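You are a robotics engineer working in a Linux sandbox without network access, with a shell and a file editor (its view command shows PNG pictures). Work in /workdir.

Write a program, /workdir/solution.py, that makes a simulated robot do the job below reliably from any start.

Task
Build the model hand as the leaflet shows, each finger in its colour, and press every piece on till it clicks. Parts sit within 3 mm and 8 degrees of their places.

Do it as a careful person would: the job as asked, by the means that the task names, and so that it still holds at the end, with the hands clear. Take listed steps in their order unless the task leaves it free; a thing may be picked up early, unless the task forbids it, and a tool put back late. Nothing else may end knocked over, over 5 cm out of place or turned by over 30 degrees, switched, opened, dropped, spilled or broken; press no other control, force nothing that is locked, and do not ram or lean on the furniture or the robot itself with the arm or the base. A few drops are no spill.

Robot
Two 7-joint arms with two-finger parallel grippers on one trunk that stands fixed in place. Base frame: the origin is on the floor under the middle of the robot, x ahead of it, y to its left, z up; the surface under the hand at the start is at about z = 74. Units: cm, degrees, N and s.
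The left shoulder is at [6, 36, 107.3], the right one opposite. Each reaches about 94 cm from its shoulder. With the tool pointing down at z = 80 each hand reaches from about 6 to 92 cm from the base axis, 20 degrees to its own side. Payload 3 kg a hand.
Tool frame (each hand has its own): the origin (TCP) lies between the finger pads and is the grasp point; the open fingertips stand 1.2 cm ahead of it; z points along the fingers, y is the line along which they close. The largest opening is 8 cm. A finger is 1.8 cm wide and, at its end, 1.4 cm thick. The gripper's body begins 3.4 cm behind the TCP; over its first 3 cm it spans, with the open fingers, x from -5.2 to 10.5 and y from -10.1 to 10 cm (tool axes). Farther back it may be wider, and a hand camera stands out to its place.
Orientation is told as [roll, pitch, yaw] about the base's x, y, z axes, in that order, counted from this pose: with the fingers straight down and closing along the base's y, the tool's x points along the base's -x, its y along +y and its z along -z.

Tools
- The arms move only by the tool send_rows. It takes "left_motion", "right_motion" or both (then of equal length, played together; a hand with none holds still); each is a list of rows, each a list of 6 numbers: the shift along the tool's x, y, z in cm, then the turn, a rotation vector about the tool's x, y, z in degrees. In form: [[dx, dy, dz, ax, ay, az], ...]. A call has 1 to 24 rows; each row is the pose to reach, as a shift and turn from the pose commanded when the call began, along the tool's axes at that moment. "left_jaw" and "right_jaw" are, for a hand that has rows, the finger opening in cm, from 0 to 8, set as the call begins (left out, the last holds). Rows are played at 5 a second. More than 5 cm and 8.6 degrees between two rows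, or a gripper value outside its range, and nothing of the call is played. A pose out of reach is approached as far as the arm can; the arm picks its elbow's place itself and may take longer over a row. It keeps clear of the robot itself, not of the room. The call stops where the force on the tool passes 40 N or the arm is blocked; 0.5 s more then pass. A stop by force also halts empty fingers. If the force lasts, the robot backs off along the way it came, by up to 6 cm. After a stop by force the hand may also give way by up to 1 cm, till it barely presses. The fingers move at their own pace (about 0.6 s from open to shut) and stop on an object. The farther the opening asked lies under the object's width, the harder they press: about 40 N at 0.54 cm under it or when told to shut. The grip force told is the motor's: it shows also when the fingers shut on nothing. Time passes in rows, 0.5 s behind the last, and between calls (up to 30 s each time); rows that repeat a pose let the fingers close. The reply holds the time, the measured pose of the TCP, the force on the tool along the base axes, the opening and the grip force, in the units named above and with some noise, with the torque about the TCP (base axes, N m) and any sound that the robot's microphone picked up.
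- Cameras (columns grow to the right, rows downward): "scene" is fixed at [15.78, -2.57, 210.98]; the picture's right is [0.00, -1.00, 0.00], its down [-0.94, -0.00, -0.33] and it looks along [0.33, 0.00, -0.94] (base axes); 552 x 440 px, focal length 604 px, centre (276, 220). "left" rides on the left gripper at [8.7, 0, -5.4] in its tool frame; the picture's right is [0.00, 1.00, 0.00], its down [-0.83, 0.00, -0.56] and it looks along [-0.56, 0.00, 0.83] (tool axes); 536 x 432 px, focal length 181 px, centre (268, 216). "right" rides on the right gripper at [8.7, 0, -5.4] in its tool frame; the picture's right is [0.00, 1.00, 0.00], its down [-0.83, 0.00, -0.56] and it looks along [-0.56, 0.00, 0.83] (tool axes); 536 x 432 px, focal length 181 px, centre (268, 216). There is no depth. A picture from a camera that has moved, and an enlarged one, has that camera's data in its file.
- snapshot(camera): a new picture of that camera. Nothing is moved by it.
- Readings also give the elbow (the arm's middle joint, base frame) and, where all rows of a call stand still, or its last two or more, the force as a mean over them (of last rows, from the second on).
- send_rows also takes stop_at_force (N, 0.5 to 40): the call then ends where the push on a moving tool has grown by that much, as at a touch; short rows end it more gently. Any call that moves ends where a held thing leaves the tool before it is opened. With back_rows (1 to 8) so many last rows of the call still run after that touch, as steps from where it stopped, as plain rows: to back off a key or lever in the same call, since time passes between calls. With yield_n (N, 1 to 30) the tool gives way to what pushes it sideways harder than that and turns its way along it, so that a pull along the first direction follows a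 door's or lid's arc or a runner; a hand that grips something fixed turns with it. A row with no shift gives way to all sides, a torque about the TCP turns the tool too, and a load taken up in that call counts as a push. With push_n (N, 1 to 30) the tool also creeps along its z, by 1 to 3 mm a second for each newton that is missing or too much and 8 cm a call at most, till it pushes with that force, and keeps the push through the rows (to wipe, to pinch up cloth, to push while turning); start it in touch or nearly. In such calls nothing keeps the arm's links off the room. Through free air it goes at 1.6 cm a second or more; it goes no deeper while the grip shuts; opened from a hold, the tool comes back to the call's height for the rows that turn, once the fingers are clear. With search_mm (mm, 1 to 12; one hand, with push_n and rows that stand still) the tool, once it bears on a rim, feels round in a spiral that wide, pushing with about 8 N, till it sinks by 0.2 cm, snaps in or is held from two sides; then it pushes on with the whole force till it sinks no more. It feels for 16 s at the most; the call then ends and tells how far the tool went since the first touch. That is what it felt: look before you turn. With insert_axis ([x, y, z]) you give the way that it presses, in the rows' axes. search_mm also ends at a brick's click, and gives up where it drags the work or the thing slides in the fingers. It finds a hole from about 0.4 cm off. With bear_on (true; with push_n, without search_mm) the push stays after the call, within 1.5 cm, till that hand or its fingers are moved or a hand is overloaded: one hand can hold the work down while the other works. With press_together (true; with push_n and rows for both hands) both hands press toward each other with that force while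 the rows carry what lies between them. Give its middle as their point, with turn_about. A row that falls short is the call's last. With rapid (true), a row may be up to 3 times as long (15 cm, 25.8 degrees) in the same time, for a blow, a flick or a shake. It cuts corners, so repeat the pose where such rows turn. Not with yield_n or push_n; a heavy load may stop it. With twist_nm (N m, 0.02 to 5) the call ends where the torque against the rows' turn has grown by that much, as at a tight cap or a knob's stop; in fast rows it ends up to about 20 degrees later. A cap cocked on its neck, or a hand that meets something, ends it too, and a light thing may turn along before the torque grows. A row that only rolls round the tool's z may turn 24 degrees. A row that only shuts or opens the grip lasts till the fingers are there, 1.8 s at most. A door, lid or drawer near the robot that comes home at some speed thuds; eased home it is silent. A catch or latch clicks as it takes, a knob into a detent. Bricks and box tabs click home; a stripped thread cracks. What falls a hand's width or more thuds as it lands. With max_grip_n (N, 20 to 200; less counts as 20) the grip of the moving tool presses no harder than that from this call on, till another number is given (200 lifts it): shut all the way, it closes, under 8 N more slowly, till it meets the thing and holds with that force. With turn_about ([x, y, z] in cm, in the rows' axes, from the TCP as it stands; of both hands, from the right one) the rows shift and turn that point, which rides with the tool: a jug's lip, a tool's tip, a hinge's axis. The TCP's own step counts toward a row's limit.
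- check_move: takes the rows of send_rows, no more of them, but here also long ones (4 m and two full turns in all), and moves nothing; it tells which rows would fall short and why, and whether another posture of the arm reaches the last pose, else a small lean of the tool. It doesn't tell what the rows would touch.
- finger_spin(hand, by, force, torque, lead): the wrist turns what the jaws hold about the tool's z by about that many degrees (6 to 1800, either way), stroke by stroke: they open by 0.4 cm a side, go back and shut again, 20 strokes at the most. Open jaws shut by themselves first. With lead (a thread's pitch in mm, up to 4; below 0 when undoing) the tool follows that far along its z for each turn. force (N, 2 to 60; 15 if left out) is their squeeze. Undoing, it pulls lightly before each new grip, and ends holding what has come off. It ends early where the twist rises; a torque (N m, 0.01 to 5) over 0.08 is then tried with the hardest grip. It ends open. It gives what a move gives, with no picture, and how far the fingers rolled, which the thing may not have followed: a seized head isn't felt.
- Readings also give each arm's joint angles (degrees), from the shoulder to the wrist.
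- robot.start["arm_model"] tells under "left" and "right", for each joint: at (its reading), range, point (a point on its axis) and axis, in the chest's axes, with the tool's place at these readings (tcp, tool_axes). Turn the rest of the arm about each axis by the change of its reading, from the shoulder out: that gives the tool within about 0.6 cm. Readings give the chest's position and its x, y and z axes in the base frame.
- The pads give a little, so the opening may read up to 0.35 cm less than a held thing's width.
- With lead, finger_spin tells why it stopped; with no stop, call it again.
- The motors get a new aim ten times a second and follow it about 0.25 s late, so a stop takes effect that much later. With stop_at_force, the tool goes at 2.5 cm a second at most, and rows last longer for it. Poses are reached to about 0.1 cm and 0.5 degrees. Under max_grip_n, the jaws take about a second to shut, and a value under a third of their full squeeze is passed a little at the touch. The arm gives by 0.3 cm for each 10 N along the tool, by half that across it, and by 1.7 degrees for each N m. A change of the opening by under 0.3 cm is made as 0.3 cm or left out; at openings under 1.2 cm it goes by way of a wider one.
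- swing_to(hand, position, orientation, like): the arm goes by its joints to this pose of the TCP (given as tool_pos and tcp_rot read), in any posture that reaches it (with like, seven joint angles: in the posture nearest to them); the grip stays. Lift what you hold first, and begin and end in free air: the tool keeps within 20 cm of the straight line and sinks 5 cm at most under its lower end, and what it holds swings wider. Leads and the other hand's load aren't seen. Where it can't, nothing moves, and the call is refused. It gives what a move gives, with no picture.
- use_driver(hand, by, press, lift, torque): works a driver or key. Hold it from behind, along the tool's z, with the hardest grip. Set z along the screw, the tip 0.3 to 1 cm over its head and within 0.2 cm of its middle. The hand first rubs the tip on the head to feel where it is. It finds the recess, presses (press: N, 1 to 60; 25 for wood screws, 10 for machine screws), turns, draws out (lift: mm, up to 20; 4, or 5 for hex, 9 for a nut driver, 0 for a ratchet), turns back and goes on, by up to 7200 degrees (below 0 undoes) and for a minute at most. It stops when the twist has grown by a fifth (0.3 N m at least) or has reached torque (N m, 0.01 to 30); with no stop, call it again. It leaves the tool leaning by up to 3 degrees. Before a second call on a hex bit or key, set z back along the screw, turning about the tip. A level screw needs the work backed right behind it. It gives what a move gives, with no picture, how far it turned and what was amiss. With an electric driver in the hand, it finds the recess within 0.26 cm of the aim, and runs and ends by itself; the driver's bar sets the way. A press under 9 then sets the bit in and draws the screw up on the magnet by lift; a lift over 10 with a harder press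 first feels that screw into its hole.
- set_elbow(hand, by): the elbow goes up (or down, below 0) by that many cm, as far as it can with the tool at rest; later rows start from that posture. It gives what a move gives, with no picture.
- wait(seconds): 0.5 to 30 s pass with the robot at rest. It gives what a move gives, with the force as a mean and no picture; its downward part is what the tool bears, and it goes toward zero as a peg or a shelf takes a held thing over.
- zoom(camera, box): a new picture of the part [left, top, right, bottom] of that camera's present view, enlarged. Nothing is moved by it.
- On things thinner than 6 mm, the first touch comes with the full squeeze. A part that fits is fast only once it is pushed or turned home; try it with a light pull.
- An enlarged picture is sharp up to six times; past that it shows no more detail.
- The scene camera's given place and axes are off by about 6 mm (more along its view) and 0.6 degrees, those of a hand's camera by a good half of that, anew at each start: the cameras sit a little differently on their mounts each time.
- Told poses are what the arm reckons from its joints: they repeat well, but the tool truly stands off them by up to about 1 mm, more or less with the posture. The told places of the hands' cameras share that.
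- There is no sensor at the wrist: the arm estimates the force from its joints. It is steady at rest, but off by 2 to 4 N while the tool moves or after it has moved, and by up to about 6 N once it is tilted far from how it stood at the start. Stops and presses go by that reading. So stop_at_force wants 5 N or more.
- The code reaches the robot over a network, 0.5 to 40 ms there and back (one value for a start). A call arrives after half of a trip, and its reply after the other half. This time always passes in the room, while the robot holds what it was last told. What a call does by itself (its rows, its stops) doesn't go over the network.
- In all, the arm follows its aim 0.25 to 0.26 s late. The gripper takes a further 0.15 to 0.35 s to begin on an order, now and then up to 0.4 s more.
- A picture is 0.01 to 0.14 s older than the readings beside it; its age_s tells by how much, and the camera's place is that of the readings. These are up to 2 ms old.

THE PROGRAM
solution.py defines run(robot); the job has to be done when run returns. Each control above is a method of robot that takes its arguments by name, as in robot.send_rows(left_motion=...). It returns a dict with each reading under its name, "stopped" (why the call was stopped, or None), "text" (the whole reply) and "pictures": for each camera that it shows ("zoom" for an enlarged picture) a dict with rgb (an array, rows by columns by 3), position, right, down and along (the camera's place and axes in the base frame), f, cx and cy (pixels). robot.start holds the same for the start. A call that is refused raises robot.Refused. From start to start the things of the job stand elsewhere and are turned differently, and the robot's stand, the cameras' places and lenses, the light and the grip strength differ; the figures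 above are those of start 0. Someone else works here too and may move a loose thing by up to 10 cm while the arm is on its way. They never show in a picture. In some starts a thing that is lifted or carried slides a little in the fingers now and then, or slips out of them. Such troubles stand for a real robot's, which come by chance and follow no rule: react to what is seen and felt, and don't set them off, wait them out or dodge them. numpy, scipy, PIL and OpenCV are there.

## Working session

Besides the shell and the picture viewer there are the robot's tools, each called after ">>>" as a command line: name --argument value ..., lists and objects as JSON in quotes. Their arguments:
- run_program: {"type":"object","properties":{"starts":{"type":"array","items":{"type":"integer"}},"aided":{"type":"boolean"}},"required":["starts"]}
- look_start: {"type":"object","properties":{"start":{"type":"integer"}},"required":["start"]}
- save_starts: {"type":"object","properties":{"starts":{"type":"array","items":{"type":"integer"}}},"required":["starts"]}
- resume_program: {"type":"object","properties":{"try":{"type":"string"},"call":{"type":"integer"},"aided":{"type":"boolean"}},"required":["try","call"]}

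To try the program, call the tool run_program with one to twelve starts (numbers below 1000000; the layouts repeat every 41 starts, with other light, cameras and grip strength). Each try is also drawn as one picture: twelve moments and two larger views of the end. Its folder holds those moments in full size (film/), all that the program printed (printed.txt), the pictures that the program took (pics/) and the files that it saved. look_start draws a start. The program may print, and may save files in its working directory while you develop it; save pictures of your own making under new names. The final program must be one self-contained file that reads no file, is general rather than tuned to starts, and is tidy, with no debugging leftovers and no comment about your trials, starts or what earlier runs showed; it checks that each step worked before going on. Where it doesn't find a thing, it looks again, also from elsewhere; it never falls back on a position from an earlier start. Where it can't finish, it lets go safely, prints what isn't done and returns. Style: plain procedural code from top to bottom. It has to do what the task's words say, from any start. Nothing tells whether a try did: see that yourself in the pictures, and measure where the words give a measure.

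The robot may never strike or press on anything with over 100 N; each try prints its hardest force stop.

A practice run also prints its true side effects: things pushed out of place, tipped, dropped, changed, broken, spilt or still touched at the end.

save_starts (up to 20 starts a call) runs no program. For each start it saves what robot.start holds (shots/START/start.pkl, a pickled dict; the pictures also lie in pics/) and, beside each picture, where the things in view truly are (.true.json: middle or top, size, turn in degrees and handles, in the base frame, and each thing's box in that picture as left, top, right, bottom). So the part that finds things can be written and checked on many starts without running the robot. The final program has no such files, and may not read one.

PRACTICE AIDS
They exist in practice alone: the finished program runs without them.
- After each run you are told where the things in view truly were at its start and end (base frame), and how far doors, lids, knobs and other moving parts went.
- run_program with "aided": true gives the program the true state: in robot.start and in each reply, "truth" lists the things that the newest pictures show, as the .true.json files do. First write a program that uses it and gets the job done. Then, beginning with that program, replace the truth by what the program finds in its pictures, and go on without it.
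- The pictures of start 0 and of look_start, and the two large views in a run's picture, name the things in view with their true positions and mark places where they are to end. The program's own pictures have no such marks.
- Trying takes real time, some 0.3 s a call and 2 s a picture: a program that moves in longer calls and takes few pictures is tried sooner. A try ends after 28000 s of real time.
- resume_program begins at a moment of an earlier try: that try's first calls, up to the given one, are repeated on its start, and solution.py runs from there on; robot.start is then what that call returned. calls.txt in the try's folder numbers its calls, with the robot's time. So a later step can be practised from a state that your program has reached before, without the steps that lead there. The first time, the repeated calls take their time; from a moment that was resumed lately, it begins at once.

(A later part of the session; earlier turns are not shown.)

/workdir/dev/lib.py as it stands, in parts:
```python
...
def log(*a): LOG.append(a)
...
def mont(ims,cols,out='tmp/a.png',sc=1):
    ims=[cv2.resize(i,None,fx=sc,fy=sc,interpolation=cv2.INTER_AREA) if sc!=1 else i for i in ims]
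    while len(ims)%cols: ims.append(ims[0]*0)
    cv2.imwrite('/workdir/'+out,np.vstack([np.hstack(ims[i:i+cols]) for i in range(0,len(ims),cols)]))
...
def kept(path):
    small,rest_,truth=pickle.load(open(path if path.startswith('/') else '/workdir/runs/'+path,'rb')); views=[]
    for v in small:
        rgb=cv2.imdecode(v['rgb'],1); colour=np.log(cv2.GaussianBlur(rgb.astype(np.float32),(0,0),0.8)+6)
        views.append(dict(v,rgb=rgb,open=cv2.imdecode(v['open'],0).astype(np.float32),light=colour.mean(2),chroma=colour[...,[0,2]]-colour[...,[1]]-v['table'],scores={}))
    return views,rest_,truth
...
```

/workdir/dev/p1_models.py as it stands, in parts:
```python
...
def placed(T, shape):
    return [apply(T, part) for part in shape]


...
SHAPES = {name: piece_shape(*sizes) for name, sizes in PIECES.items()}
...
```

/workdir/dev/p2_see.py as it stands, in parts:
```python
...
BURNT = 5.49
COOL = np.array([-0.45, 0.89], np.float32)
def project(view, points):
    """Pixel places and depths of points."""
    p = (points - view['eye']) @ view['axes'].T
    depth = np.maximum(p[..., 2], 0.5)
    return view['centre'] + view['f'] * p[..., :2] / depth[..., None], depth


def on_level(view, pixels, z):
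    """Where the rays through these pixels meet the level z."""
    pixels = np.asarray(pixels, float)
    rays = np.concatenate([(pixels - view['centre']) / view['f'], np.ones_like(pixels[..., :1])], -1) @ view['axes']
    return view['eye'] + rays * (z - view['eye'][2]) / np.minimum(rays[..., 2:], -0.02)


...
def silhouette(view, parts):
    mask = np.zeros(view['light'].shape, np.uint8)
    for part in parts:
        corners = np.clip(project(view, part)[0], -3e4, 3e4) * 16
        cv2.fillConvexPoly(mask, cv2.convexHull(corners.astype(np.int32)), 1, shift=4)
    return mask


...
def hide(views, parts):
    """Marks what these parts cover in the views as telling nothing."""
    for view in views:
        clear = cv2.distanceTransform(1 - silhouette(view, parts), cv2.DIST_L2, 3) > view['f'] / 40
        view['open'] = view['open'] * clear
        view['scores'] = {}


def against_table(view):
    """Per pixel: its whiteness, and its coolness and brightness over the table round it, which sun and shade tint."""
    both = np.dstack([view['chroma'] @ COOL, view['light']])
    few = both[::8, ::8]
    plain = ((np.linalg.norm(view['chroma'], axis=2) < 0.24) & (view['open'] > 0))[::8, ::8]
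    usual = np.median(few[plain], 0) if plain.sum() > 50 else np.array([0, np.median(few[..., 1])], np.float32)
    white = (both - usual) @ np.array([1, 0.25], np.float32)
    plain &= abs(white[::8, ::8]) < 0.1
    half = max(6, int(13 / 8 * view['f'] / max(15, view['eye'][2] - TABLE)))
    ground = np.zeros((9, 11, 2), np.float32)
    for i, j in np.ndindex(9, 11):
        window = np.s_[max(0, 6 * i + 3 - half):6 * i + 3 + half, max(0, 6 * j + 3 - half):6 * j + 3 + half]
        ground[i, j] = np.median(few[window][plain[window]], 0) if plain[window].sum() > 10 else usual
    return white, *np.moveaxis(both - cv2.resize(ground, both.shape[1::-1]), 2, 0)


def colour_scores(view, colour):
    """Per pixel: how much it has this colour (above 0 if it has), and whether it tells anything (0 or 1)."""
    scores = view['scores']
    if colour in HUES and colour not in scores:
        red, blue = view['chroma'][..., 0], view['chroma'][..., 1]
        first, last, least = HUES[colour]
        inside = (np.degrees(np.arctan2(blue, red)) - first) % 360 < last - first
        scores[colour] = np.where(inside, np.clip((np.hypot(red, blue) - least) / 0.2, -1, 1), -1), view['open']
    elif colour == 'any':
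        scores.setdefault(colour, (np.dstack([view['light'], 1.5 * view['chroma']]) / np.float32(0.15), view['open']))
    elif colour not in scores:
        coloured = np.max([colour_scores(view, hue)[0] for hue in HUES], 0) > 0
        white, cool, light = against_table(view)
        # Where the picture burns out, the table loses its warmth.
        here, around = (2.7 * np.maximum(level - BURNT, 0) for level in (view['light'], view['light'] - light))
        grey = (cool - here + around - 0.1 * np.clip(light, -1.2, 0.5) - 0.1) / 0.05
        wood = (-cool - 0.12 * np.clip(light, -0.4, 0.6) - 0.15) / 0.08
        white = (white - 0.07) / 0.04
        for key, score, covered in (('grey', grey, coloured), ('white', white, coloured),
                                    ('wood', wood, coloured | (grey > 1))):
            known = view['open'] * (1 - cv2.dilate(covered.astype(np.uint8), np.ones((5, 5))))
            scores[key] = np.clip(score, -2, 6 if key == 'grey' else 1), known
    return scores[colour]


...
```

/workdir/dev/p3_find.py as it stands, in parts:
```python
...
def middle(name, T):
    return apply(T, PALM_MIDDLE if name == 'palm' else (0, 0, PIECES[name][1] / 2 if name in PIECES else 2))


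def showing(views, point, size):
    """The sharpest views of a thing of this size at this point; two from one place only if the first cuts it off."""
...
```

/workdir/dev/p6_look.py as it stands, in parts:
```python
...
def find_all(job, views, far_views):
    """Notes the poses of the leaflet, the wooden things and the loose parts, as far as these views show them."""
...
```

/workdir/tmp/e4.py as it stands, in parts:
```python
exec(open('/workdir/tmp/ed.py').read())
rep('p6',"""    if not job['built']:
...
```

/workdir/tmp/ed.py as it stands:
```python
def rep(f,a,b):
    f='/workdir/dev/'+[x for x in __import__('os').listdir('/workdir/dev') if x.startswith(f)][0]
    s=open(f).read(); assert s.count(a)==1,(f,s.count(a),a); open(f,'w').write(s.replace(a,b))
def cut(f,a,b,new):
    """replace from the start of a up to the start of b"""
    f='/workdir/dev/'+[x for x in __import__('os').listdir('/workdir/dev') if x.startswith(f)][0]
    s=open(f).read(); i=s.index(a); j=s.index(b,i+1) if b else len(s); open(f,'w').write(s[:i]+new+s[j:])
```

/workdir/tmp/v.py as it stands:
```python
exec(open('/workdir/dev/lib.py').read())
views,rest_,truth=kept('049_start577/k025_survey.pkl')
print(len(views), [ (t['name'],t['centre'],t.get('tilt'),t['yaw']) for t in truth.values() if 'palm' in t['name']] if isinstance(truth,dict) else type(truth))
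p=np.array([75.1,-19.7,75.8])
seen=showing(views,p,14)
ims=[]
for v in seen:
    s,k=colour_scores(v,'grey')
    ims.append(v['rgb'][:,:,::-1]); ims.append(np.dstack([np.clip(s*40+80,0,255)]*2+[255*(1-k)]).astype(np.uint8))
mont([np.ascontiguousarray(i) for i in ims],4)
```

View /workdir/tmp/a.png

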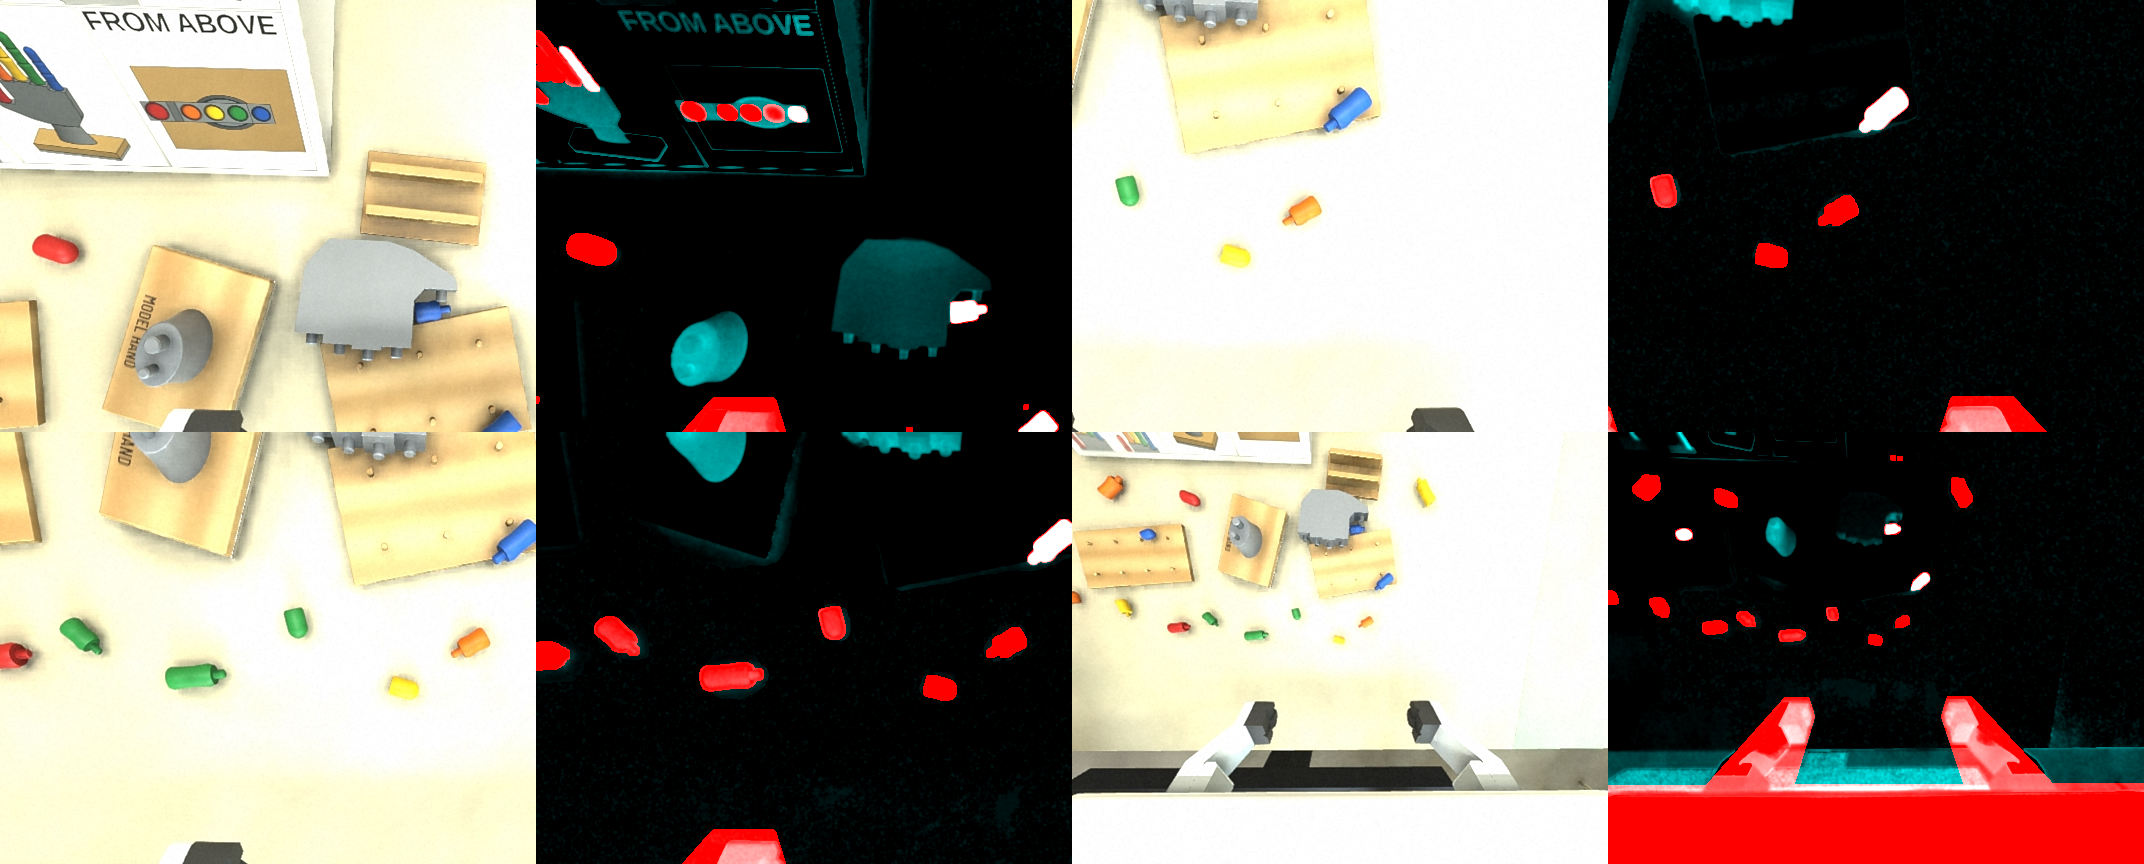

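```bash
cd /workdir; cat > tmp/pg.py <<'E'
exec(open('/workdir/dev/lib.py').read())
rows=[]
seen_starts=set()
for d in sorted(glob.glob('/workdir/runs/*/'))[::-1]:
    fs=sorted(glob.glob(d+'k*_survey.pkl')); s=d.split('start')[1]
    if not fs or s in seen_starts or not os.path.exists(d+'first.pkl'): continue
    first=pickle.load(open(d+'first.pkl','rb'))[0]
    if 'palm' in first['things']: T=first['things']['palm']
    elif s=='577/': T=pickle.load(open('/workdir/runs/030_start44/first.pkl','rb'))[0]['things']['palm'] if os.path.exists('/workdir/runs/030_start44/first.pkl') else None
    else: continue
    views,_,truth=kept(fs[0]); seen_starts.add(s)
    if T is None:
        job={'things':{},'built':[],'edges':first['edges']}; find_all(job,views,[views[1],views[7]]); T=job['things']['palm']
    out=[]
    for v in showing(views,middle('palm',T),14)[:4]:
        sil=silhouette(v,placed(T,SHAPES['palm'])); m=(cv2.erode(sil,np.ones((5,5)))>0)&(v['open']>0)
        if m.sum()<100: continue
        w,c,l=against_table(v); g=colour_scores(v,'grey')[0]
        out.append((np.median(g[m]),np.median(c[m]),np.median(l[m]),np.median((v['light']-l)[m]),np.median(v['rgb'][m],0)))
    rows.append((min(o[0] for o in out),s,out))
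rows.sort(key=lambda r:r[0])
for r in rows[:14]+rows[len(rows)//2:len(rows)//2+2]: print(r[1],' | '.join('g%.1f c%.2f l%.2f L%.2f %s'%(*o[:4],o[4].astype(int)) for o in r[2]))
print(len(rows))
E
python tmp/pg.py
```

```text
577/ g0.4 c0.11 l-0.09 L5.42 [201 207 202] | g2.9 c0.01 l-0.43 L5.56 [158 166 164] | g2.0 c0.07 l-0.47 L5.52 [146 154 152] | g-1.8 c0.01 l-0.05 L5.40 [201 207 203]
159/ g2.3 c0.19 l-0.37 L4.86 [86 85 81] | g2.3 c0.19 l-0.39 L4.79 [79 77 74] | g2.2 c0.18 l-0.34 L4.79 [83 81 78] | g-1.3 c0.08 l0.39 L4.70 [161 163 153]
73/ g2.5 c0.20 l-0.25 L5.06 [122 117 111] | g2.5 c0.20 l-0.27 L5.18 [135 130 123] | g2.6 c0.20 l-0.30 L5.16 [130 125 117] | g-0.3 c-0.02 l-1.16 L5.13 [58 46 35]
63/ g2.5 c0.19 l-0.35 L4.84 [88 82 79] | g2.4 c0.19 l-0.35 L4.83 [90 83 79] | g0.6 c0.06 l-0.62 L4.66 [56 52 46] | g-0.1 c0.05 l-0.32 L4.46 [61 57 50]
227/ g2.6 c0.20 l-0.33 L5.13 [117 115 114] | g2.4 c0.19 l-0.34 L5.09 [115 111 106] | g0.2 c0.05 l-0.57 L4.94 [82 76 66] | g1.0 c0.08 l-0.65 L4.96 [77 71 62]
78/ g2.0 c0.18 l-0.24 L4.59 [71 72 70] | g2.3 c0.18 l-0.32 L4.68 [73 74 71] | g0.9 c0.13 l-0.17 L4.57 [79 79 73] | g0.3 c0.10 l-0.17 L4.66 [89 87 77]
242/ g2.0 c0.17 l-0.30 L4.61 [72 68 63] | g2.3 c0.18 l-0.39 L4.71 [73 69 64] | g1.3 c0.12 l-0.44 L4.67 [68 63 56] | g0.8 c0.10 l-0.36 L4.71 [77 72 65]
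60/ g2.0 c0.19 l-0.11 L4.96 [131 123 115] | g0.9 c0.15 l0.05 L4.74 [120 114 108] | g1.5 c0.17 l-0.07 L4.84 [120 114 108] | g2.1 c0.19 l-0.14 L4.87 [117 109 102]
606/ g2.6 c0.20 l-0.24 L4.88 [102  96  95] | g2.6 c0.20 l-0.29 L4.91 [101  95  94] | g2.5 c0.19 l-0.30 L4.88 [98 92 91] | g1.0 c0.04 l-1.09 L4.87 [42 39 31]
69/ g2.5 c0.20 l-0.20 L4.93 [111 108 103] | g2.4 c0.19 l-0.27 L4.96 [107 103  99] | g2.5 c0.20 l-0.26 L4.99 [111 108 102] | g1.1 c0.12 l-0.17 L5.17 [149 145 140]
68/ g1.7 c0.16 l-0.21 L4.84 [98 98 91] | g1.8 c0.17 l-0.25 L4.84 [94 94 87] | g2.0 c0.18 l-0.25 L4.85 [96 96 88] | g1.1 c0.15 l-0.06 L4.76 [108 105  97]
64/ g1.2 c0.15 l-0.10 L4.91 [128 119 107] | g1.9 c0.17 l-0.19 L5.07 [134 125 113] | g2.2 c0.18 l-0.29 L5.22 [145 135 123] | g1.2 c0.06 l-1.00 L4.91 [49 44 37]
112/ g2.8 c0.20 l-0.43 L4.98 [90 88 90] | g2.9 c0.20 l-0.42 L4.98 [90 88 90] | g1.4 c0.14 l-0.43 L4.93 [87 84 79] | g1.2 c0.10 l-0.50 L5.10 [94 94 92]
95/ g2.6 c0.19 l-0.37 L4.89 [92 88 81] | g2.7 c0.20 l-0.42 L4.94 [92 88 81] | g2.7 c0.20 l-0.40 L4.90 [90 86 79] | g1.4 c0.09 l-0.80 L5.05 [72 66 54]
299/ g2.1 c0.18 l-0.22 L4.76 [90 89 84] | g2.1 c0.18 l-0.27 L4.91 [100 100  94] | g2.0 c0.18 l-0.23 L4.80 [94 93 88] | g2.0 c0.17 l-0.23 L4.94 [113 109 100]
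228/ g2.0 c0.19 l-0.12 L4.86 [114 107 101] | g2.2 c0.19 l-0.17 L4.92 [116 109 103] | g2.3 c0.19 l-0.25 L5.13 [131 124 119] | g2.5 c0.20 l-0.31 L5.11 [121 115 110]
93
```

```bash
cd /workdir; cat > tmp/tone.py <<'E'
exec(open('/workdir/dev/lib.py').read())
for run,ks in (('049_start577',(6,7)),('049_start577',(0,1)),('047_start431',(6,7)),('047_start431',(0,1)),('030_start61',(6,7)),('049_start585',(0,1))):
    d='/workdir/runs/'+run+'/'; views,_,truth=kept(sorted(glob.glob(d+'k*_survey.pkl'))[0]); first=pickle.load(open(d+'first.pkl','rb'))[0]
    px=[]
    for k in ks:
        v=views[k]; parts=[p for n,T in first['things'].items() for p in placed(T,SHAPES[n])]
        hide([v],parts); P=on_level(v,np.dstack(np.mgrid[:536,:432]).transpose(1,0,2),74)
        m=(v['open']>0)&(P[...,0]>30)&(P[...,0]<85)&(abs(P[...,1])<50)&(np.linalg.norm(P[...,:2]-(75,-20),axis=2)>8)
        px.append(cv2.GaussianBlur(v['rgb'],(0,0),1.5)[m])
    px=np.vstack(px).astype(float); L=np.log(px+6).mean(1); cool=(np.log(px+6)[:,[0,2]]-np.log(px+6)[:,[1]])@COOL
    print(run,ks,' | '.join('%.2f %s %.2f'%(a,np.median(px[m],0).astype(int),np.median(cool[m])) for a in np.r_[4.9:5.3:0.1,5.3:5.58:0.04] for m in [abs(L-a)<0.02] if m.sum()>80))
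E
python tmp/tone.py
```

```text
049_start577 (6, 7) 5.20 [195 187 152] -0.20 | 5.30 [214 207 169] -0.19 | 5.34 [221 214 175] -0.19 | 5.38 [230 224 183] -0.18 | 5.42 [241 233 191] -0.19 | 5.46 [251 244 200] -0.19 | 5.50 [254 254 213] -0.15 | 5.54 [254 254 239] -0.06 | 5.58 [254 254 254] 0.00
049_start577 (0, 1) 4.90 [142 134 111] -0.19 | 5.00 [158 149 124] -0.19 | 5.10 [175 166 137] -0.19 | 5.20 [191 184 154] -0.17 | 5.30 [205 199 173] -0.13
047_start431 (6, 7) 5.00 [160 146 125] -0.17 | 5.10 [178 162 139] -0.17 | 5.20 [197 180 155] -0.17 | 5.30 [215 199 170] -0.17 | 5.34 [222 207 181] -0.15 | 5.38 [230 216 190] -0.14 | 5.42 [237 223 197] -0.13
047_start431 (0, 1) 4.90 [143 132 114] -0.16 | 5.00 [158 147 125] -0.16 | 5.10 [176 162 138] -0.17 | 5.20 [192 181 155] -0.15 | 5.30 [208 198 174] -0.14 | 5.34 [215 205 182] -0.13
030_start61 (6, 7) 4.90 [152 137 103] -0.29 | 5.00 [168 152 115] -0.28 | 5.10 [185 167 127] -0.28 | 5.20 [206 186 141] -0.28 | 5.30 [228 206 157] -0.27 | 5.34 [239 216 161] -0.29 | 5.38 [249 225 167] -0.31 | 5.42 [255 236 178] -0.28 | 5.46 [255 247 190] -0.24 | 5.50 [255 255 200] -0.21
049_start585 (0, 1) 4.90 [143 134 110] -0.20 | 5.00 [161 149 120] -0.22 | 5.10 [183 166 130] -0.26 | 5.20 [200 184 144] -0.24 | 5.30 [219 204 162] -0.23
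```

```bash
cd /workdir; python - <<'E'
exec(open('/workdir/tmp/ed.py').read())
rep('p2',"""        white, cool, light = against_table(view)
        # Where the picture burns out, the table loses its warmth.
        here, around = (2.7 * np.maximum(level - BURNT, 0) for level in (view['light'], view['light'] - light))
        grey = (cool - here + around - 0.1 * np.clip(light, -1.2, 0.5) - 0.1) / 0.05
        wood = (-cool - 0.12 * np.clip(light, -0.4, 0.6) - 0.15) / 0.08
        white = (white - 0.07) / 0.04
""","""        white, cool, light = against_table(view, view['chroma'] @ COOL)
        wood = (-cool - 0.12 * np.clip(light, -0.4, 0.6) - 0.15) / 0.08
        white = (white - 0.07) / 0.04
        # Where the picture burns out, the table loses the warmth that tells it from grey.
        _, cool, light = against_table(view, view['chroma'] @ COOL - 2.7 * np.maximum(view['light'] - BURNT, 0))
        grey = (cool - 0.1 * np.clip(light, -1.2, 0.5) - 0.1) / 0.05
""")
rep('p2',"def against_table(view):","def against_table(view, coolness):")
rep('p2',"np.dstack([view['chroma'] @ COOL, view['light']])","np.dstack([coolness, view['light']])")
E
grep -n "against_table" dev/*.py; python tmp/sv.py 049_start577/k025_survey.pkl 049_start577/k075_survey.pkl 049_start577/k099_survey.pkl; python tmp/v.py
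```

```text
dev/p2_see.py:70:def against_table(view, coolness):
dev/p2_see.py:98:        white, cool, light = against_table(view, view['chroma'] @ COOL)
dev/p2_see.py:102:        _, cool, light = against_table(view, view['chroma'] @ COOL - 2.7 * np.maximum(view['light'] - BURNT, 0))
049_start577/k025 wood [0.88 0.48 0.49 0.59] palm [0.21, 0.8, 0.0, 0.0, 0.65] [] stand [-0.08 -0.04] 0.7 | palm [ 0.05 -0.09 -0.02] yaw 0.4 tilt 84.1/84 | MISSING ('blue', 'middle')
049_start577/k075 wood [0.78 0.35 0.67 0.21] palm [0.8, 0.0, 0.0] ['rack MISSING'] stand [0.05 0.05] -0.5 | palm [-0.   -0.04  0.07] yaw 0.4 tilt 83.4/84 | blue middle [-0.35 -0.08  1.04] a15 t104/90
049_start577/k099 wood [0.66 0.31 0.71 0.53] palm [0.2, 0.0, 0.0, 0.7, 0.0, 0.69] [] stand [-0.09  0.03] -0.3 | palm [ 0.06 -0.15 -0.08] yaw 0.4 tilt 84.9/84 | MISSING ('blue', 'middle')
12 [('printed palm', [75.1, -19.7, 75.8], 84, 86.0)]
```

View /workdir/tmp/a.png

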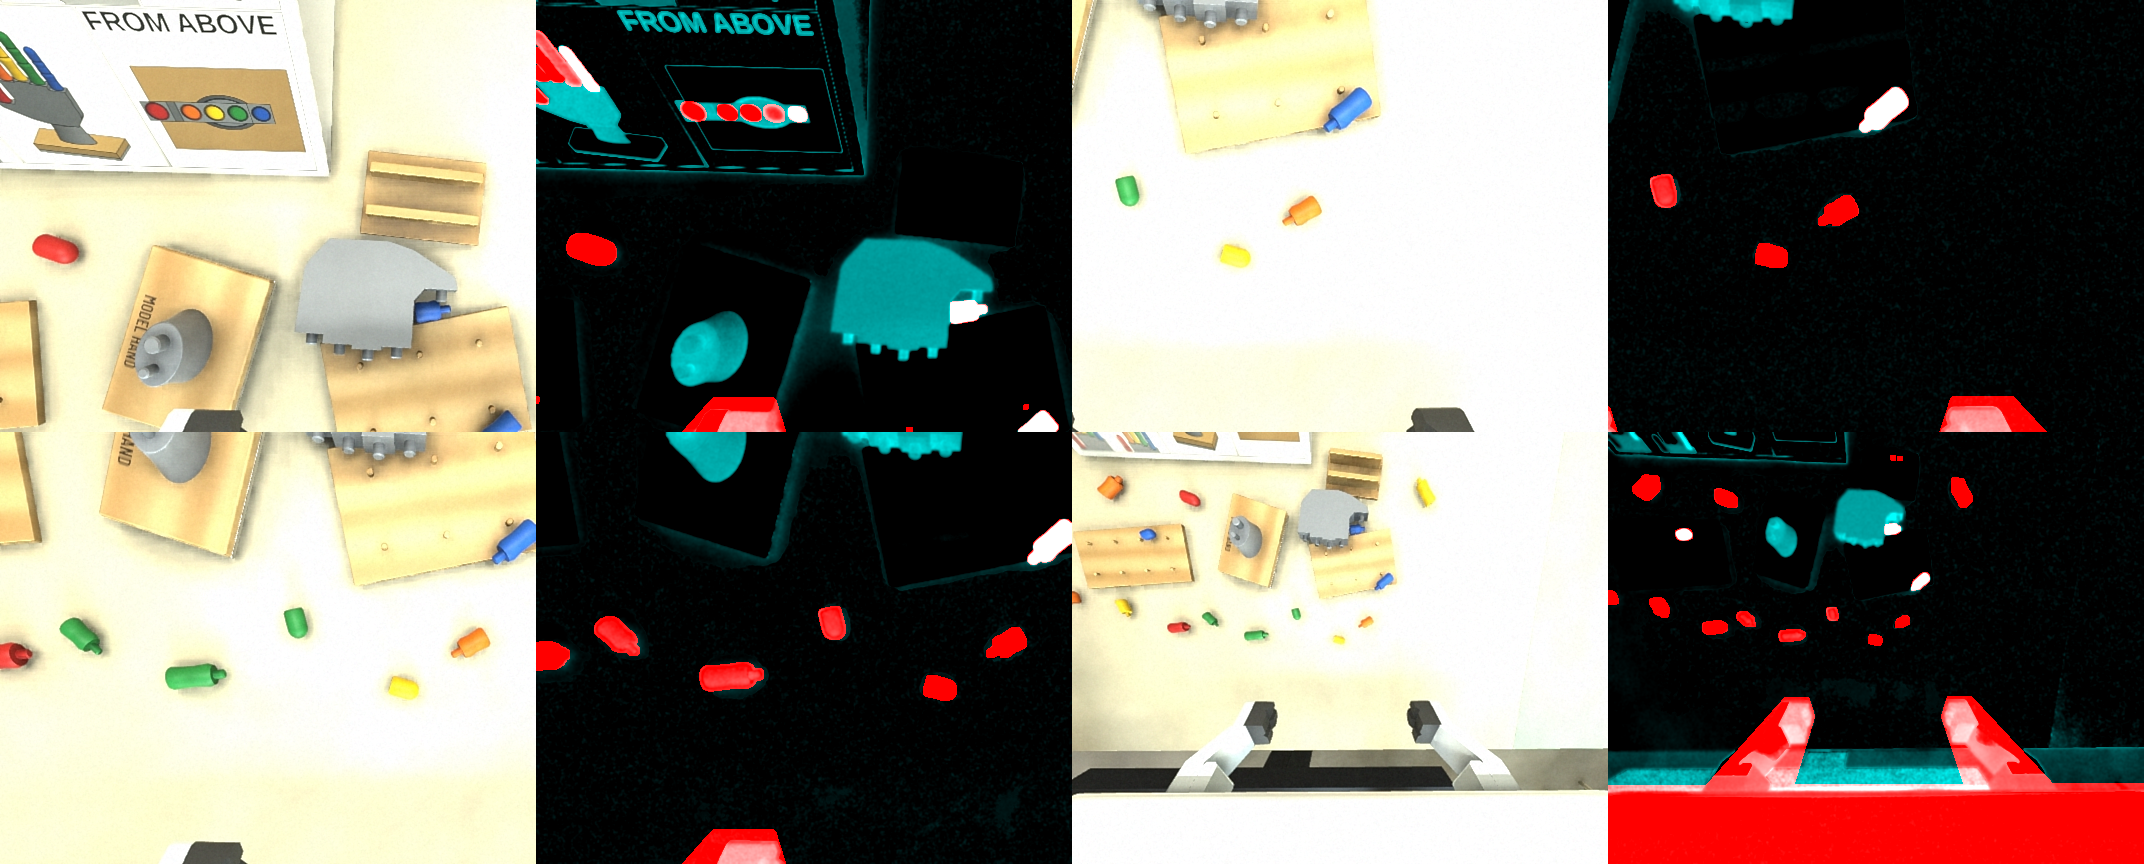

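```bash
cd /workdir; cat > tmp/v.py <<'E'
exec(open('/workdir/dev/lib.py').read())
ims=[]
for f,p in (('049_start577/k025_survey.pkl',(72,-23,75)),('049_start577/k075_survey.pkl',(80,-23,75))):
    views,rest_,truth=kept(f)
    for v in showing(views,np.array(p),18)[:3]:
        s,k=colour_scores(v,'wood')
        ims.append(v['rgb'][:,:,::-1]); ims.append(np.dstack([np.clip(s*100+128,0,255)]*2+[255*(1-k)]).astype(np.uint8))
mont([np.ascontiguousarray(i) for i in ims],4,sc=0.75)
E
python tmp/v.py
```

```text
(no output)
```

View /workdir/tmp/a.png

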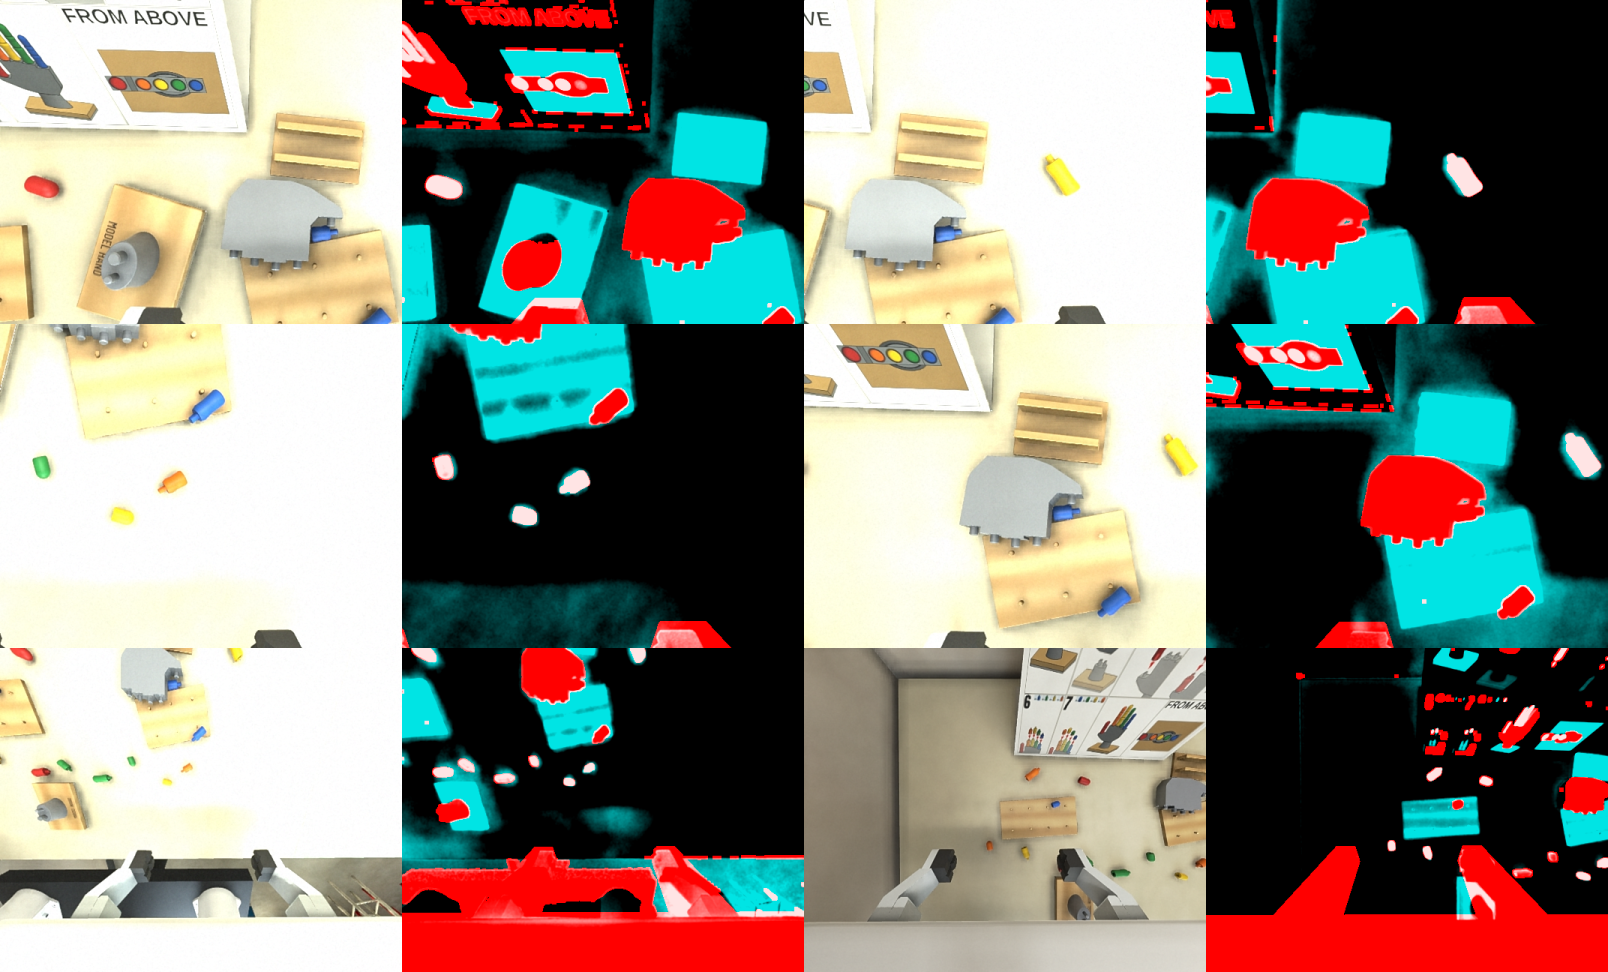

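```bash
cd /workdir; rm -rf tmp/varB; mkdir tmp/varB; cp dev/p*.py tmp/varB/; python - <<'E'
s=open('/workdir/tmp/varB/p2_see.py').read()
a="        wood = (-cool - 0.12 * np.clip(light, -0.4, 0.6) - 0.15) / 0.08\n"
s=s.replace(a,'').replace("        for key, score, covered in (('grey'",a+"        for key, score, covered in (('grey'")
open('/workdir/tmp/varB/p2_see.py','w').write(s)
E
R="049_start577/k025_survey.pkl 049_start577/k075_survey.pkl 049_start577/k099_survey.pkl"; S="049_start583 049_start585 049_start588 049_start593 049_start594 049_start595 049_start603 049_start604"
(python tmp/sv.py $R; LEVEL=265 python tmp/sv.py $S) > tmp/A.txt 2>&1 &
(export SRC=/workdir/tmp/varB; python tmp/sv.py $R; LEVEL=265 python tmp/sv.py $S) > tmp/B.txt 2>&1; wait; cut -c1-260 tmp/A.txt; echo; cut -c1-260 tmp/B.txt
```

```text
049_start577/k025 wood [0.88 0.48 0.49 0.59] palm [0.21, 0.8, 0.0, 0.0, 0.65] [] stand [-0.08 -0.04] 0.7 | palm [ 0.05 -0.09 -0.02] yaw 0.4 tilt 84.1/84 | MISSING ('blue', 'middle')
049_start577/k075 wood [0.78 0.35 0.67 0.21] palm [0.8, 0.0, 0.0] ['rack MISSING'] stand [0.05 0.05] -0.5 | palm [-0.   -0.04  0.07] yaw 0.4 tilt 83.4/84 | blue middle [-0.35 -0.08  1.04] a15 t104/90
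049_start577/k099 wood [0.66 0.31 0.71 0.53] palm [0.2, 0.0, 0.0, 0.7, 0.0, 0.69] [] stand [-0.09  0.03] -0.3 | palm [ 0.06 -0.15 -0.08] yaw 0.4 tilt 84.9/84 | MISSING ('blue', 'middle')
049_start583/k025 wood [0.73 0.44 0.67 0.71] palm [0.47, 0.0] [] stand [-0.06 -0.19] -0.0 | palm [ 0.19 -0.12 -0.  ] yaw 0.6 tilt 90.0/90 | green middle [ 0.09 -0.04  0.08] a16 t77/82
049_start585/k025 wood [0.65 0.55 0.33 0.5 ] palm [0.66, 0.01, 0.0] ['long board 3.0'] stand [-0.14  0.05] -0.2 | palm [-0.08 -0.19 -0.  ] yaw -0.2 tilt 90.0/90 | red knuckle [-0.04  0.25 -0.03] a180 t90/90 | orange middle [-0.38  0.81 -0.03] a179 t89/89
049_start588/k025 wood [0.9  0.48 0.64 0.57] palm [0.68] [] stand [ 0.06 -0.2 ] 0.1 | palm [ 0.09 -0.33 -0.  ] yaw 0.7 tilt 90.0/90
049_start593/k025 wood [0.75 0.71 0.7  0.72] palm [0.51] [] stand [0.16 0.39] -0.6 | palm [0.18 0.24 0.  ] yaw 0.4 tilt 90.0/90
049_start594/k025 wood [0.77 0.46 0.61 0.32] palm [0.25, 0.19, 0.66, 0.0, 0.35] [] stand [-0.05 -0.1 ] 0.1 | palm [-0.14  0.16 -0.1 ] yaw 0.3 tilt 90.0/89
049_start595/k025 wood [0.74 0.84 0.69 0.65] palm [0.02, 0.08, 0.69, 0.0, 0.0] [] stand [ 0.14 -0.07] -0.4 | palm [ 0.12 -0.05  0.21] yaw 0.6 tilt 88.6/88
049_start603/k026 wood [0.75 0.65 0.61 0.72] palm [0.71] [] stand [-0.04  0.06] 0.4 | palm [-0.07 -0.01 -0.  ] yaw 0.6 tilt 90.0/90
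049_start604/k025 wood [0.77 0.54 0.65 0.57] palm [0.19, 0.25, 0.22, 0.69] [] stand [0.07 0.11] -0.4 | palm [-0.35  0.36  0.1 ] yaw 0.6 tilt 14.6/13

049_start577/k025 wood [0.88 0.62 0.38 0.61] palm [0.21, 0.8, 0.0, 0.0, 0.65] [] stand [-0.12  0.28] 0.6 | palm [ 0.05 -0.09 -0.02] yaw 0.4 tilt 84.1/84 | MISSING ('blue', 'middle')
049_start577/k075 wood [0.78 0.58 0.54 0.37] palm [0.03, 0.8, 0.0, 0.0] ['short board 40.6'] stand [ 21.68 -33.27] 100.8 | palm [-0.   -0.04  0.07] yaw 0.4 tilt 83.4/84 | blue middle [-0.35 -0.08  1.04] a15 t104/90
049_start577/k099 wood [0.66 0.75 0.42 0.72] palm [0.2, 0.0, 0.0, 0.7, 0.0, 0.69] [] stand [-0.05  0.04] -0.2 | palm [ 0.06 -0.15 -0.08] yaw 0.4 tilt 84.9/84 | MISSING ('blue', 'middle')
049_start583/k025 wood [0.79 0.68 0.67 0.71] palm [0.47, 0.0] [] stand [-0.06 -0.19] 0.0 | palm [ 0.19 -0.12 -0.  ] yaw 0.6 tilt 90.0/90 | green middle [ 0.09 -0.04  0.08] a16 t77/82
049_start585/k025 wood [0.65 0.75 0.63 0.52] palm [0.66, 0.01, 0.0] [] stand [-0.13  0.09] -0.1 | palm [-0.08 -0.19 -0.  ] yaw -0.2 tilt 90.0/90 | red knuckle [-0.04  0.25 -0.03] a180 t90/90 | orange middle [-0.38  0.81 -0.03] a179 t89/89
049_start588/k025 wood [0.9  0.77 0.71 0.73] palm [0.68] [] stand [ 0.04 -0.21] 0.1 | palm [ 0.09 -0.33 -0.  ] yaw 0.7 tilt 90.0/90
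049_start593/k025 wood [0.75 0.73 0.71 0.72] palm [0.51] [] stand [0.17 0.39] -0.6 | palm [0.18 0.24 0.  ] yaw 0.4 tilt 90.0/90
049_start594/k025 wood [0.77 0.67 0.75 0.  ] palm [0.25, 0.19, 0.66, 0.0, 0.35] ['short board MISSING'] stand [-0.09 -0.09] 0.1 | palm [-0.14  0.16 -0.1 ] yaw 0.3 tilt 90.0/89
049_start595/k025 wood [0.74 0.68 0.77 0.66] palm [0.02, 0.08, 0.69, 0.0, 0.0] [] stand [ 0.14 -0.07] -0.4 | palm [ 0.12 -0.05  0.21] yaw 0.6 tilt 88.6/88
049_start603/k026 wood [0.76 0.8  0.71 0.73] palm [0.71] [] stand [-0.07  0.09] 0.3 | palm [-0.07 -0.01 -0.  ] yaw 0.6 tilt 90.0/90
049_start604/k025 wood [0.77 0.69 0.76 0.57] palm [0.19, 0.25, 0.22, 0.69] [] stand [0.03 0.17] -0.4 | palm [-0.35  0.36  0.1 ] yaw 0.6 tilt 14.6/13
```

```bash
cd /workdir; rm -rf tmp/varB; mkdir tmp/varB; cp dev/p*.py tmp/varB/; python - <<'E'
s=open('/workdir/tmp/varB/p2_see.py').read()
s=s.replace("white, cool, light = against_table(view, view['chroma'] @ COOL)","white, cool, light = against_table(view, view['chroma'] @ COOL - 1.0 * np.maximum(view['light'] - BURNT, 0))")
open('/workdir/tmp/varB/p2_see.py','w').write(s)
E
R="049_start577/k025_survey.pkl 049_start577/k075_survey.pkl 049_start577/k099_survey.pkl"; S="049_start583 049_start585 049_start588 049_start593 049_start594 049_start595 049_start603 049_start604"
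(export SRC=/workdir/tmp/varB; python tmp/sv.py $R; LEVEL=265 python tmp/sv.py $S) > tmp/B.txt 2>&1 &
(python tmp/sv.py $S 049_start606 049_start613 049_start614) > tmp/A.txt 2>&1; wait; cut -c1-200 tmp/B.txt; echo; cut -c1-200 tmp/A.txt
```

```text
049_start577/k025 wood [0.88 0.65 0.6  0.6 ] palm [0.21, 0.8, 0.0, 0.0, 0.65] [] stand [-0.1   0.23] 0.6 | palm [ 0.05 -0.09 -0.02] yaw 0.4 tilt 84.1/84 | MISSING ('blue', 'middle')
049_start577/k075 wood [0.78 0.65 0.69 0.53] palm [0.8, 0.0, 0.0] [] stand [0.12 0.08] -0.5 | palm [-0.   -0.04  0.07] yaw 0.4 tilt 83.4/84 | blue middle [-0.35 -0.08  1.04] a15 t104/90
049_start577/k099 wood [0.66 0.47 0.74 0.71] palm [0.2, 0.0, 0.0, 0.7, 0.0, 0.69] [] stand [-0.04  0.04] -0.2 | palm [ 0.06 -0.15 -0.08] yaw 0.4 tilt 84.9/84 | MISSING ('blue', 'middle')
049_start583/k025 wood [0.78 0.62 0.68 0.71] palm [0.47, 0.0] [] stand [-0.06 -0.18] -0.0 | palm [ 0.19 -0.12 -0.  ] yaw 0.6 tilt 90.0/90 | green middle [ 0.09 -0.04  0.08] a16 t77/82
049_start585/k025 wood [0.7  0.75 0.58 0.52] palm [0.66, 0.01, 0.0] [] stand [-0.14  0.07] -0.2 | palm [-0.08 -0.19 -0.  ] yaw -0.2 tilt 90.0/90 | red knuckle [-0.04  0.25 -0.03] a180 t90/90 | orange 
049_start588/k025 wood [0.9  0.69 0.72 0.72] palm [0.68] [] stand [ 0.04 -0.22] 0.1 | palm [ 0.09 -0.33 -0.  ] yaw 0.7 tilt 90.0/90
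049_start593/k025 wood [0.75 0.72 0.71 0.71] palm [0.51] [] stand [0.17 0.39] -0.6 | palm [0.18 0.24 0.  ] yaw 0.4 tilt 90.0/90
049_start594/k025 wood [0.77 0.65 0.67 0.54] palm [0.25, 0.19, 0.66, 0.0, 0.34] [] stand [-0.08 -0.09] 0.1 | palm [-0.14  0.15 -0.1 ] yaw 0.3 tilt 90.0/89
049_start595/k025 wood [0.75 0.84 0.73 0.65] palm [0.02, 0.08, 0.69, 0.0, 0.0] [] stand [ 0.14 -0.07] -0.4 | palm [ 0.12 -0.05  0.21] yaw 0.6 tilt 88.6/88
049_start603/k026 wood [0.76 0.76 0.66 0.73] palm [0.71] [] stand [-0.05  0.07] 0.3 | palm [-0.07 -0.01 -0.  ] yaw 0.6 tilt 90.0/90
049_start604/k025 wood [0.77 0.69 0.7  0.58] palm [0.19, 0.25, 0.22, 0.69] [] stand [0.03 0.17] -0.4 | palm [-0.35  0.36  0.1 ] yaw 0.6 tilt 14.5/13

049_start583/k025 wood [0.79 0.73 0.76 0.71] palm [0.74, 0.0] [] stand [-0.07 -0.23] -0.1 | palm [ 0.21 -0.14  0.  ] yaw 0.5 tilt 90.0/90 | green middle [ 0.07 -0.04  0.06] a15 t78/82
049_start585/k025 wood [0.76 0.76 0.67 0.53] palm [0.29, 0.22, 0.2, 0.0, 0.1, 0.67, 0.04, 0.0] [] stand [-0.12  0.13] -0.1 | palm [-0.08 -0.19 -0.  ] yaw -0.2 tilt 90.0/90 | red knuckle [-0.07  0.26 -
049_start588/k025 wood [0.93 0.76 0.77 0.72] palm [0.69] [] stand [ 0.05 -0.2 ] 0.1 | palm [ 0.08 -0.34 -0.  ] yaw 0.7 tilt 90.0/90
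049_start593/k025 wood [0.75 0.75 0.71 0.72] palm [0.51] [] stand [0.18 0.41] -0.6 | palm [0.2  0.23 0.  ] yaw 0.4 tilt 90.0/90
049_start594/k025 wood [0.82 0.75 0.65 0.52] palm [0.27, 0.18, 0.66] [] stand [-0.11 -0.1 ] 0.1 | palm [-0.14  0.16 -0.1 ] yaw 0.3 tilt 90.0/89
049_start595/k025 wood [0.77 0.85 0.76 0.66] palm [0.78, 0.0, 0.0] [] stand [ 0.14 -0.08] -0.4 | palm [ 0.11 -0.03  0.16] yaw 0.4 tilt 88.3/88
049_start603/k026 wood [0.78 0.8  0.71 0.75] palm [0.73, 0.73, 0.83] [] stand [-0.07  0.09] 0.4 | palm [-0.07  0.01 -0.  ] yaw 0.4 tilt 90.0/90
049_start604/k025 wood [0.79 0.8  0.71 0.62] palm [0.24, 0.2, 0.21, 0.71] [] stand [0.01 0.17] -0.4 | palm [-0.34  0.36  0.14] yaw 0.7 tilt 14.5/13
049_start606/k028 wood [0.73 0.73 0.72 0.64] palm [0.57, 0.0] [] stand [0.25 0.06] -0.5 | palm [ 0.37 -0.03  0.  ] yaw -0.1 tilt 90.0/90 | yellow knuckle [0.22 0.04 0.16] a13 t102/90
049_start613/k025 wood [0.75 0.71 0.67 0.55] palm [0.64] [] stand [-0.12 -0.12] 0.3 | palm [ 0.15 -0.2   0.  ] yaw -0.1 tilt 90.0/90 | yellow knuckle [-0.07 -0.48 -0.55] a18 t90/74 | blue middle [ 0.0
049_start614/k025 wood [0.81 0.79 0.78 0.73] palm [0.47, 0.0] [] stand [-0.16  0.06] 0.2 | palm [-0.06 -0.47  0.09] yaw -0.3 tilt 88.9/90 | yellow middle [ 0.07 -0.07 -0.03] a177 t90/89
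```

```bash
cd /workdir; python - <<'E'
exec(open('/workdir/tmp/ed.py').read())
cut('p2',"        white, cool, light = against_table(view, view['chroma'] @ COOL)","        grey = (cool","""        # Where the picture burns out, the table loses the warmth that tells it from grey, and wood some of its own.
        coolness, burnt = view['chroma'] @ COOL, np.maximum(view['light'] - BURNT, 0)
        white, cool, light = against_table(view, coolness - burnt)
        wood = (-cool - 0.12 * np.clip(light, -0.4, 0.6) - 0.15) / 0.08
        white = (white - 0.07) / 0.04
        _, cool, light = against_table(view, coolness - 2.7 * burnt)
""")
import glob,pickle,re
rows=[]
for f in sorted(glob.glob('/workdir/runs/0[34]*/log.txt')):
    L=open(f,errors='ignore').read().split('\n')
    for i,l in enumerate(L):
        m=re.match(r'\d+ t\d+ r\d+ palm \((.*)\)',l)
        if m:
            q=sorted(map(float,m.group(1).split()))[::-1] or [0]
            rows.append((q[0],f.split('/')[-2],l.split()[0],q[1:4]))
rows.sort(); print(len(rows)); print([r for r in rows if '577' not in r[1]][:25])
for f in sorted(glob.glob('/workdir/runs/0[34]*/first.pkl')):
    th=pickle.load(open(f,'rb'))[0]['things']; m=[n for n in ('palm','long board','short board','rack') if n not in th]
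    if m: print(f,m)
E
for s in 588 583 585 593 594 595 603 604 606 613 614; do echo == $s; grep -a "TROUBLE\|REFUSED" runs/049_start$s/log.txt | cut -c1-120; done
```

```text
151
[(0.36, '048_start541', '25', [0.36, 0.31, 0.2]), (0.37, '036_start118', '25', [0.32, 0.26, 0.16]), (0.37, '038_start228', '140', [0.35, 0.32, 0.2]), (0.37, '048_start548', '207', [0.3, 0.28, 0.01]), (0.38, '048_start548', '28', [0.33, 0.02, 0.01]), (0.39, '042_start295', '27', [0.25, 0.23, 0.23]), (0.44, '038_start236', '188', [0.43, 0.4, 0.34]), (0.46, '030_start60', '25', [0.0]), (0.47, '036_start118', '71', [0.3, 0.3, 0.29]), (0.47, '049_start614', '25', [0.0]), (0.49, '030_start56', '25', []), (0.49, '041_start147', '25', []), (0.5, '041_start138', '25', [0.1, 0.02, 0.0]), (0.51, '049_start593', '25', []), (0.52, '032_start81', '25', []), (0.54, '042_start304', '25', [0.51, 0.16]), (0.56, '038_start228', '239', [0.32, 0.28, 0.13]), (0.56, '042_start306', '25', []), (0.56, '042_start307', '25', [0.53, 0.29, 0.01]), (0.57, '037_start96', '25', []), (0.57, '049_start606', '28', [0.0]), (0.58, '041_start130', '66', [0.08]), (0.58, '047_start504', '69', [0.0]), (0.59, '030_start61', '25', [0.29]), (0.59, '031_start73', '25', [])]
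/workdir/runs/036_start118/first.pkl ['palm']
/workdir/runs/042_start295/first.pkl ['palm']
/workdir/runs/048_start541/first.pkl ['palm']
/workdir/runs/048_start548/first.pkl ['palm']
/workdir/runs/049_start577/first.pkl ['palm']
== 588
294 t392 r535 TROUBLE (green knuckle) it is not where it was seen
376 t497 r660 TROUBLE (blue knuckle) it slipped out of the fingers
== 583
794 t1084 r1453 TROUBLE (green tip) it is not where it was seen
== 585
197 t291 r404 TROUBLE (red knuckle) it slipped out of the fingers
323 t486 r654 TROUBLE (red tip) it slipped out of the fingers
366 t532 r714 TROUBLE (red tip) it slipped out of the fingers
438 t621 r835 TROUBLE (red tip) it slipped out of the fingers
== 593
== 594
371 t496 r673 TROUBLE (orange middle) it slipped out of the fingers
== 595
371 t511 r686 TROUBLE (blue knuckle) the fingers shut without it
== 603
== 604
== 606
== 613
== 614
312 t444 r620 TROUBLE (blue knuckle) the fingers shut without it
```

```bash
cd /workdir; cat > tmp/v.py <<'E'
exec(open('/workdir/dev/lib.py').read())
ims=[]
for r in sys.argv[1:]:
    views,rest_,truth=kept(sorted(glob.glob(f'/workdir/runs/{r}/k*_survey.pkl'))[0]); t=truth['palm']; print(r,t['centre'],t['yaw'],t['tilt'])
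    for v in showing(views,np.array(t['centre']),14)[:3]:
        s,k=colour_scores(v,'grey'); u,d=project(v,np.array(t['centre'])); h=int(11*v['f']/d)
        M=np.array([[130/h,0,130-u[0]*130/h],[0,130/h,130-u[1]*130/h]])
        for im in (v['rgb'][:,:,::-1],np.dstack([np.clip(s*40+80,0,255)]*2+[255*(1-k)]).astype(np.uint8)): ims.append(cv2.warpAffine(np.ascontiguousarray(im),M,(260,260)))
    while len(ims)%6: ims.append(ims[0]*0)
mont(ims,6)
E
python tmp/v.py 036_start118 042_start295 048_start541 048_start548 049_start614 030_start60 049_start593 2>&1 | tail -8
```

```text
036_start118 [92.3, -21.2, 78.7] 83.0 0
042_start295 [73.1, -26.7, 79.3] -90.0 0
048_start541 [73.1, -26.6, 79.3] -90.0 0
048_start548 [68.6, -7.7, 75.2] -111.0 90
049_start614 [62.6, -51.2, 75.2] -154.0 90
030_start60 [81.4, -6.9, 75.2] -101.0 90
049_start593 [81.4, -6.9, 75.2] -102.0 90
```

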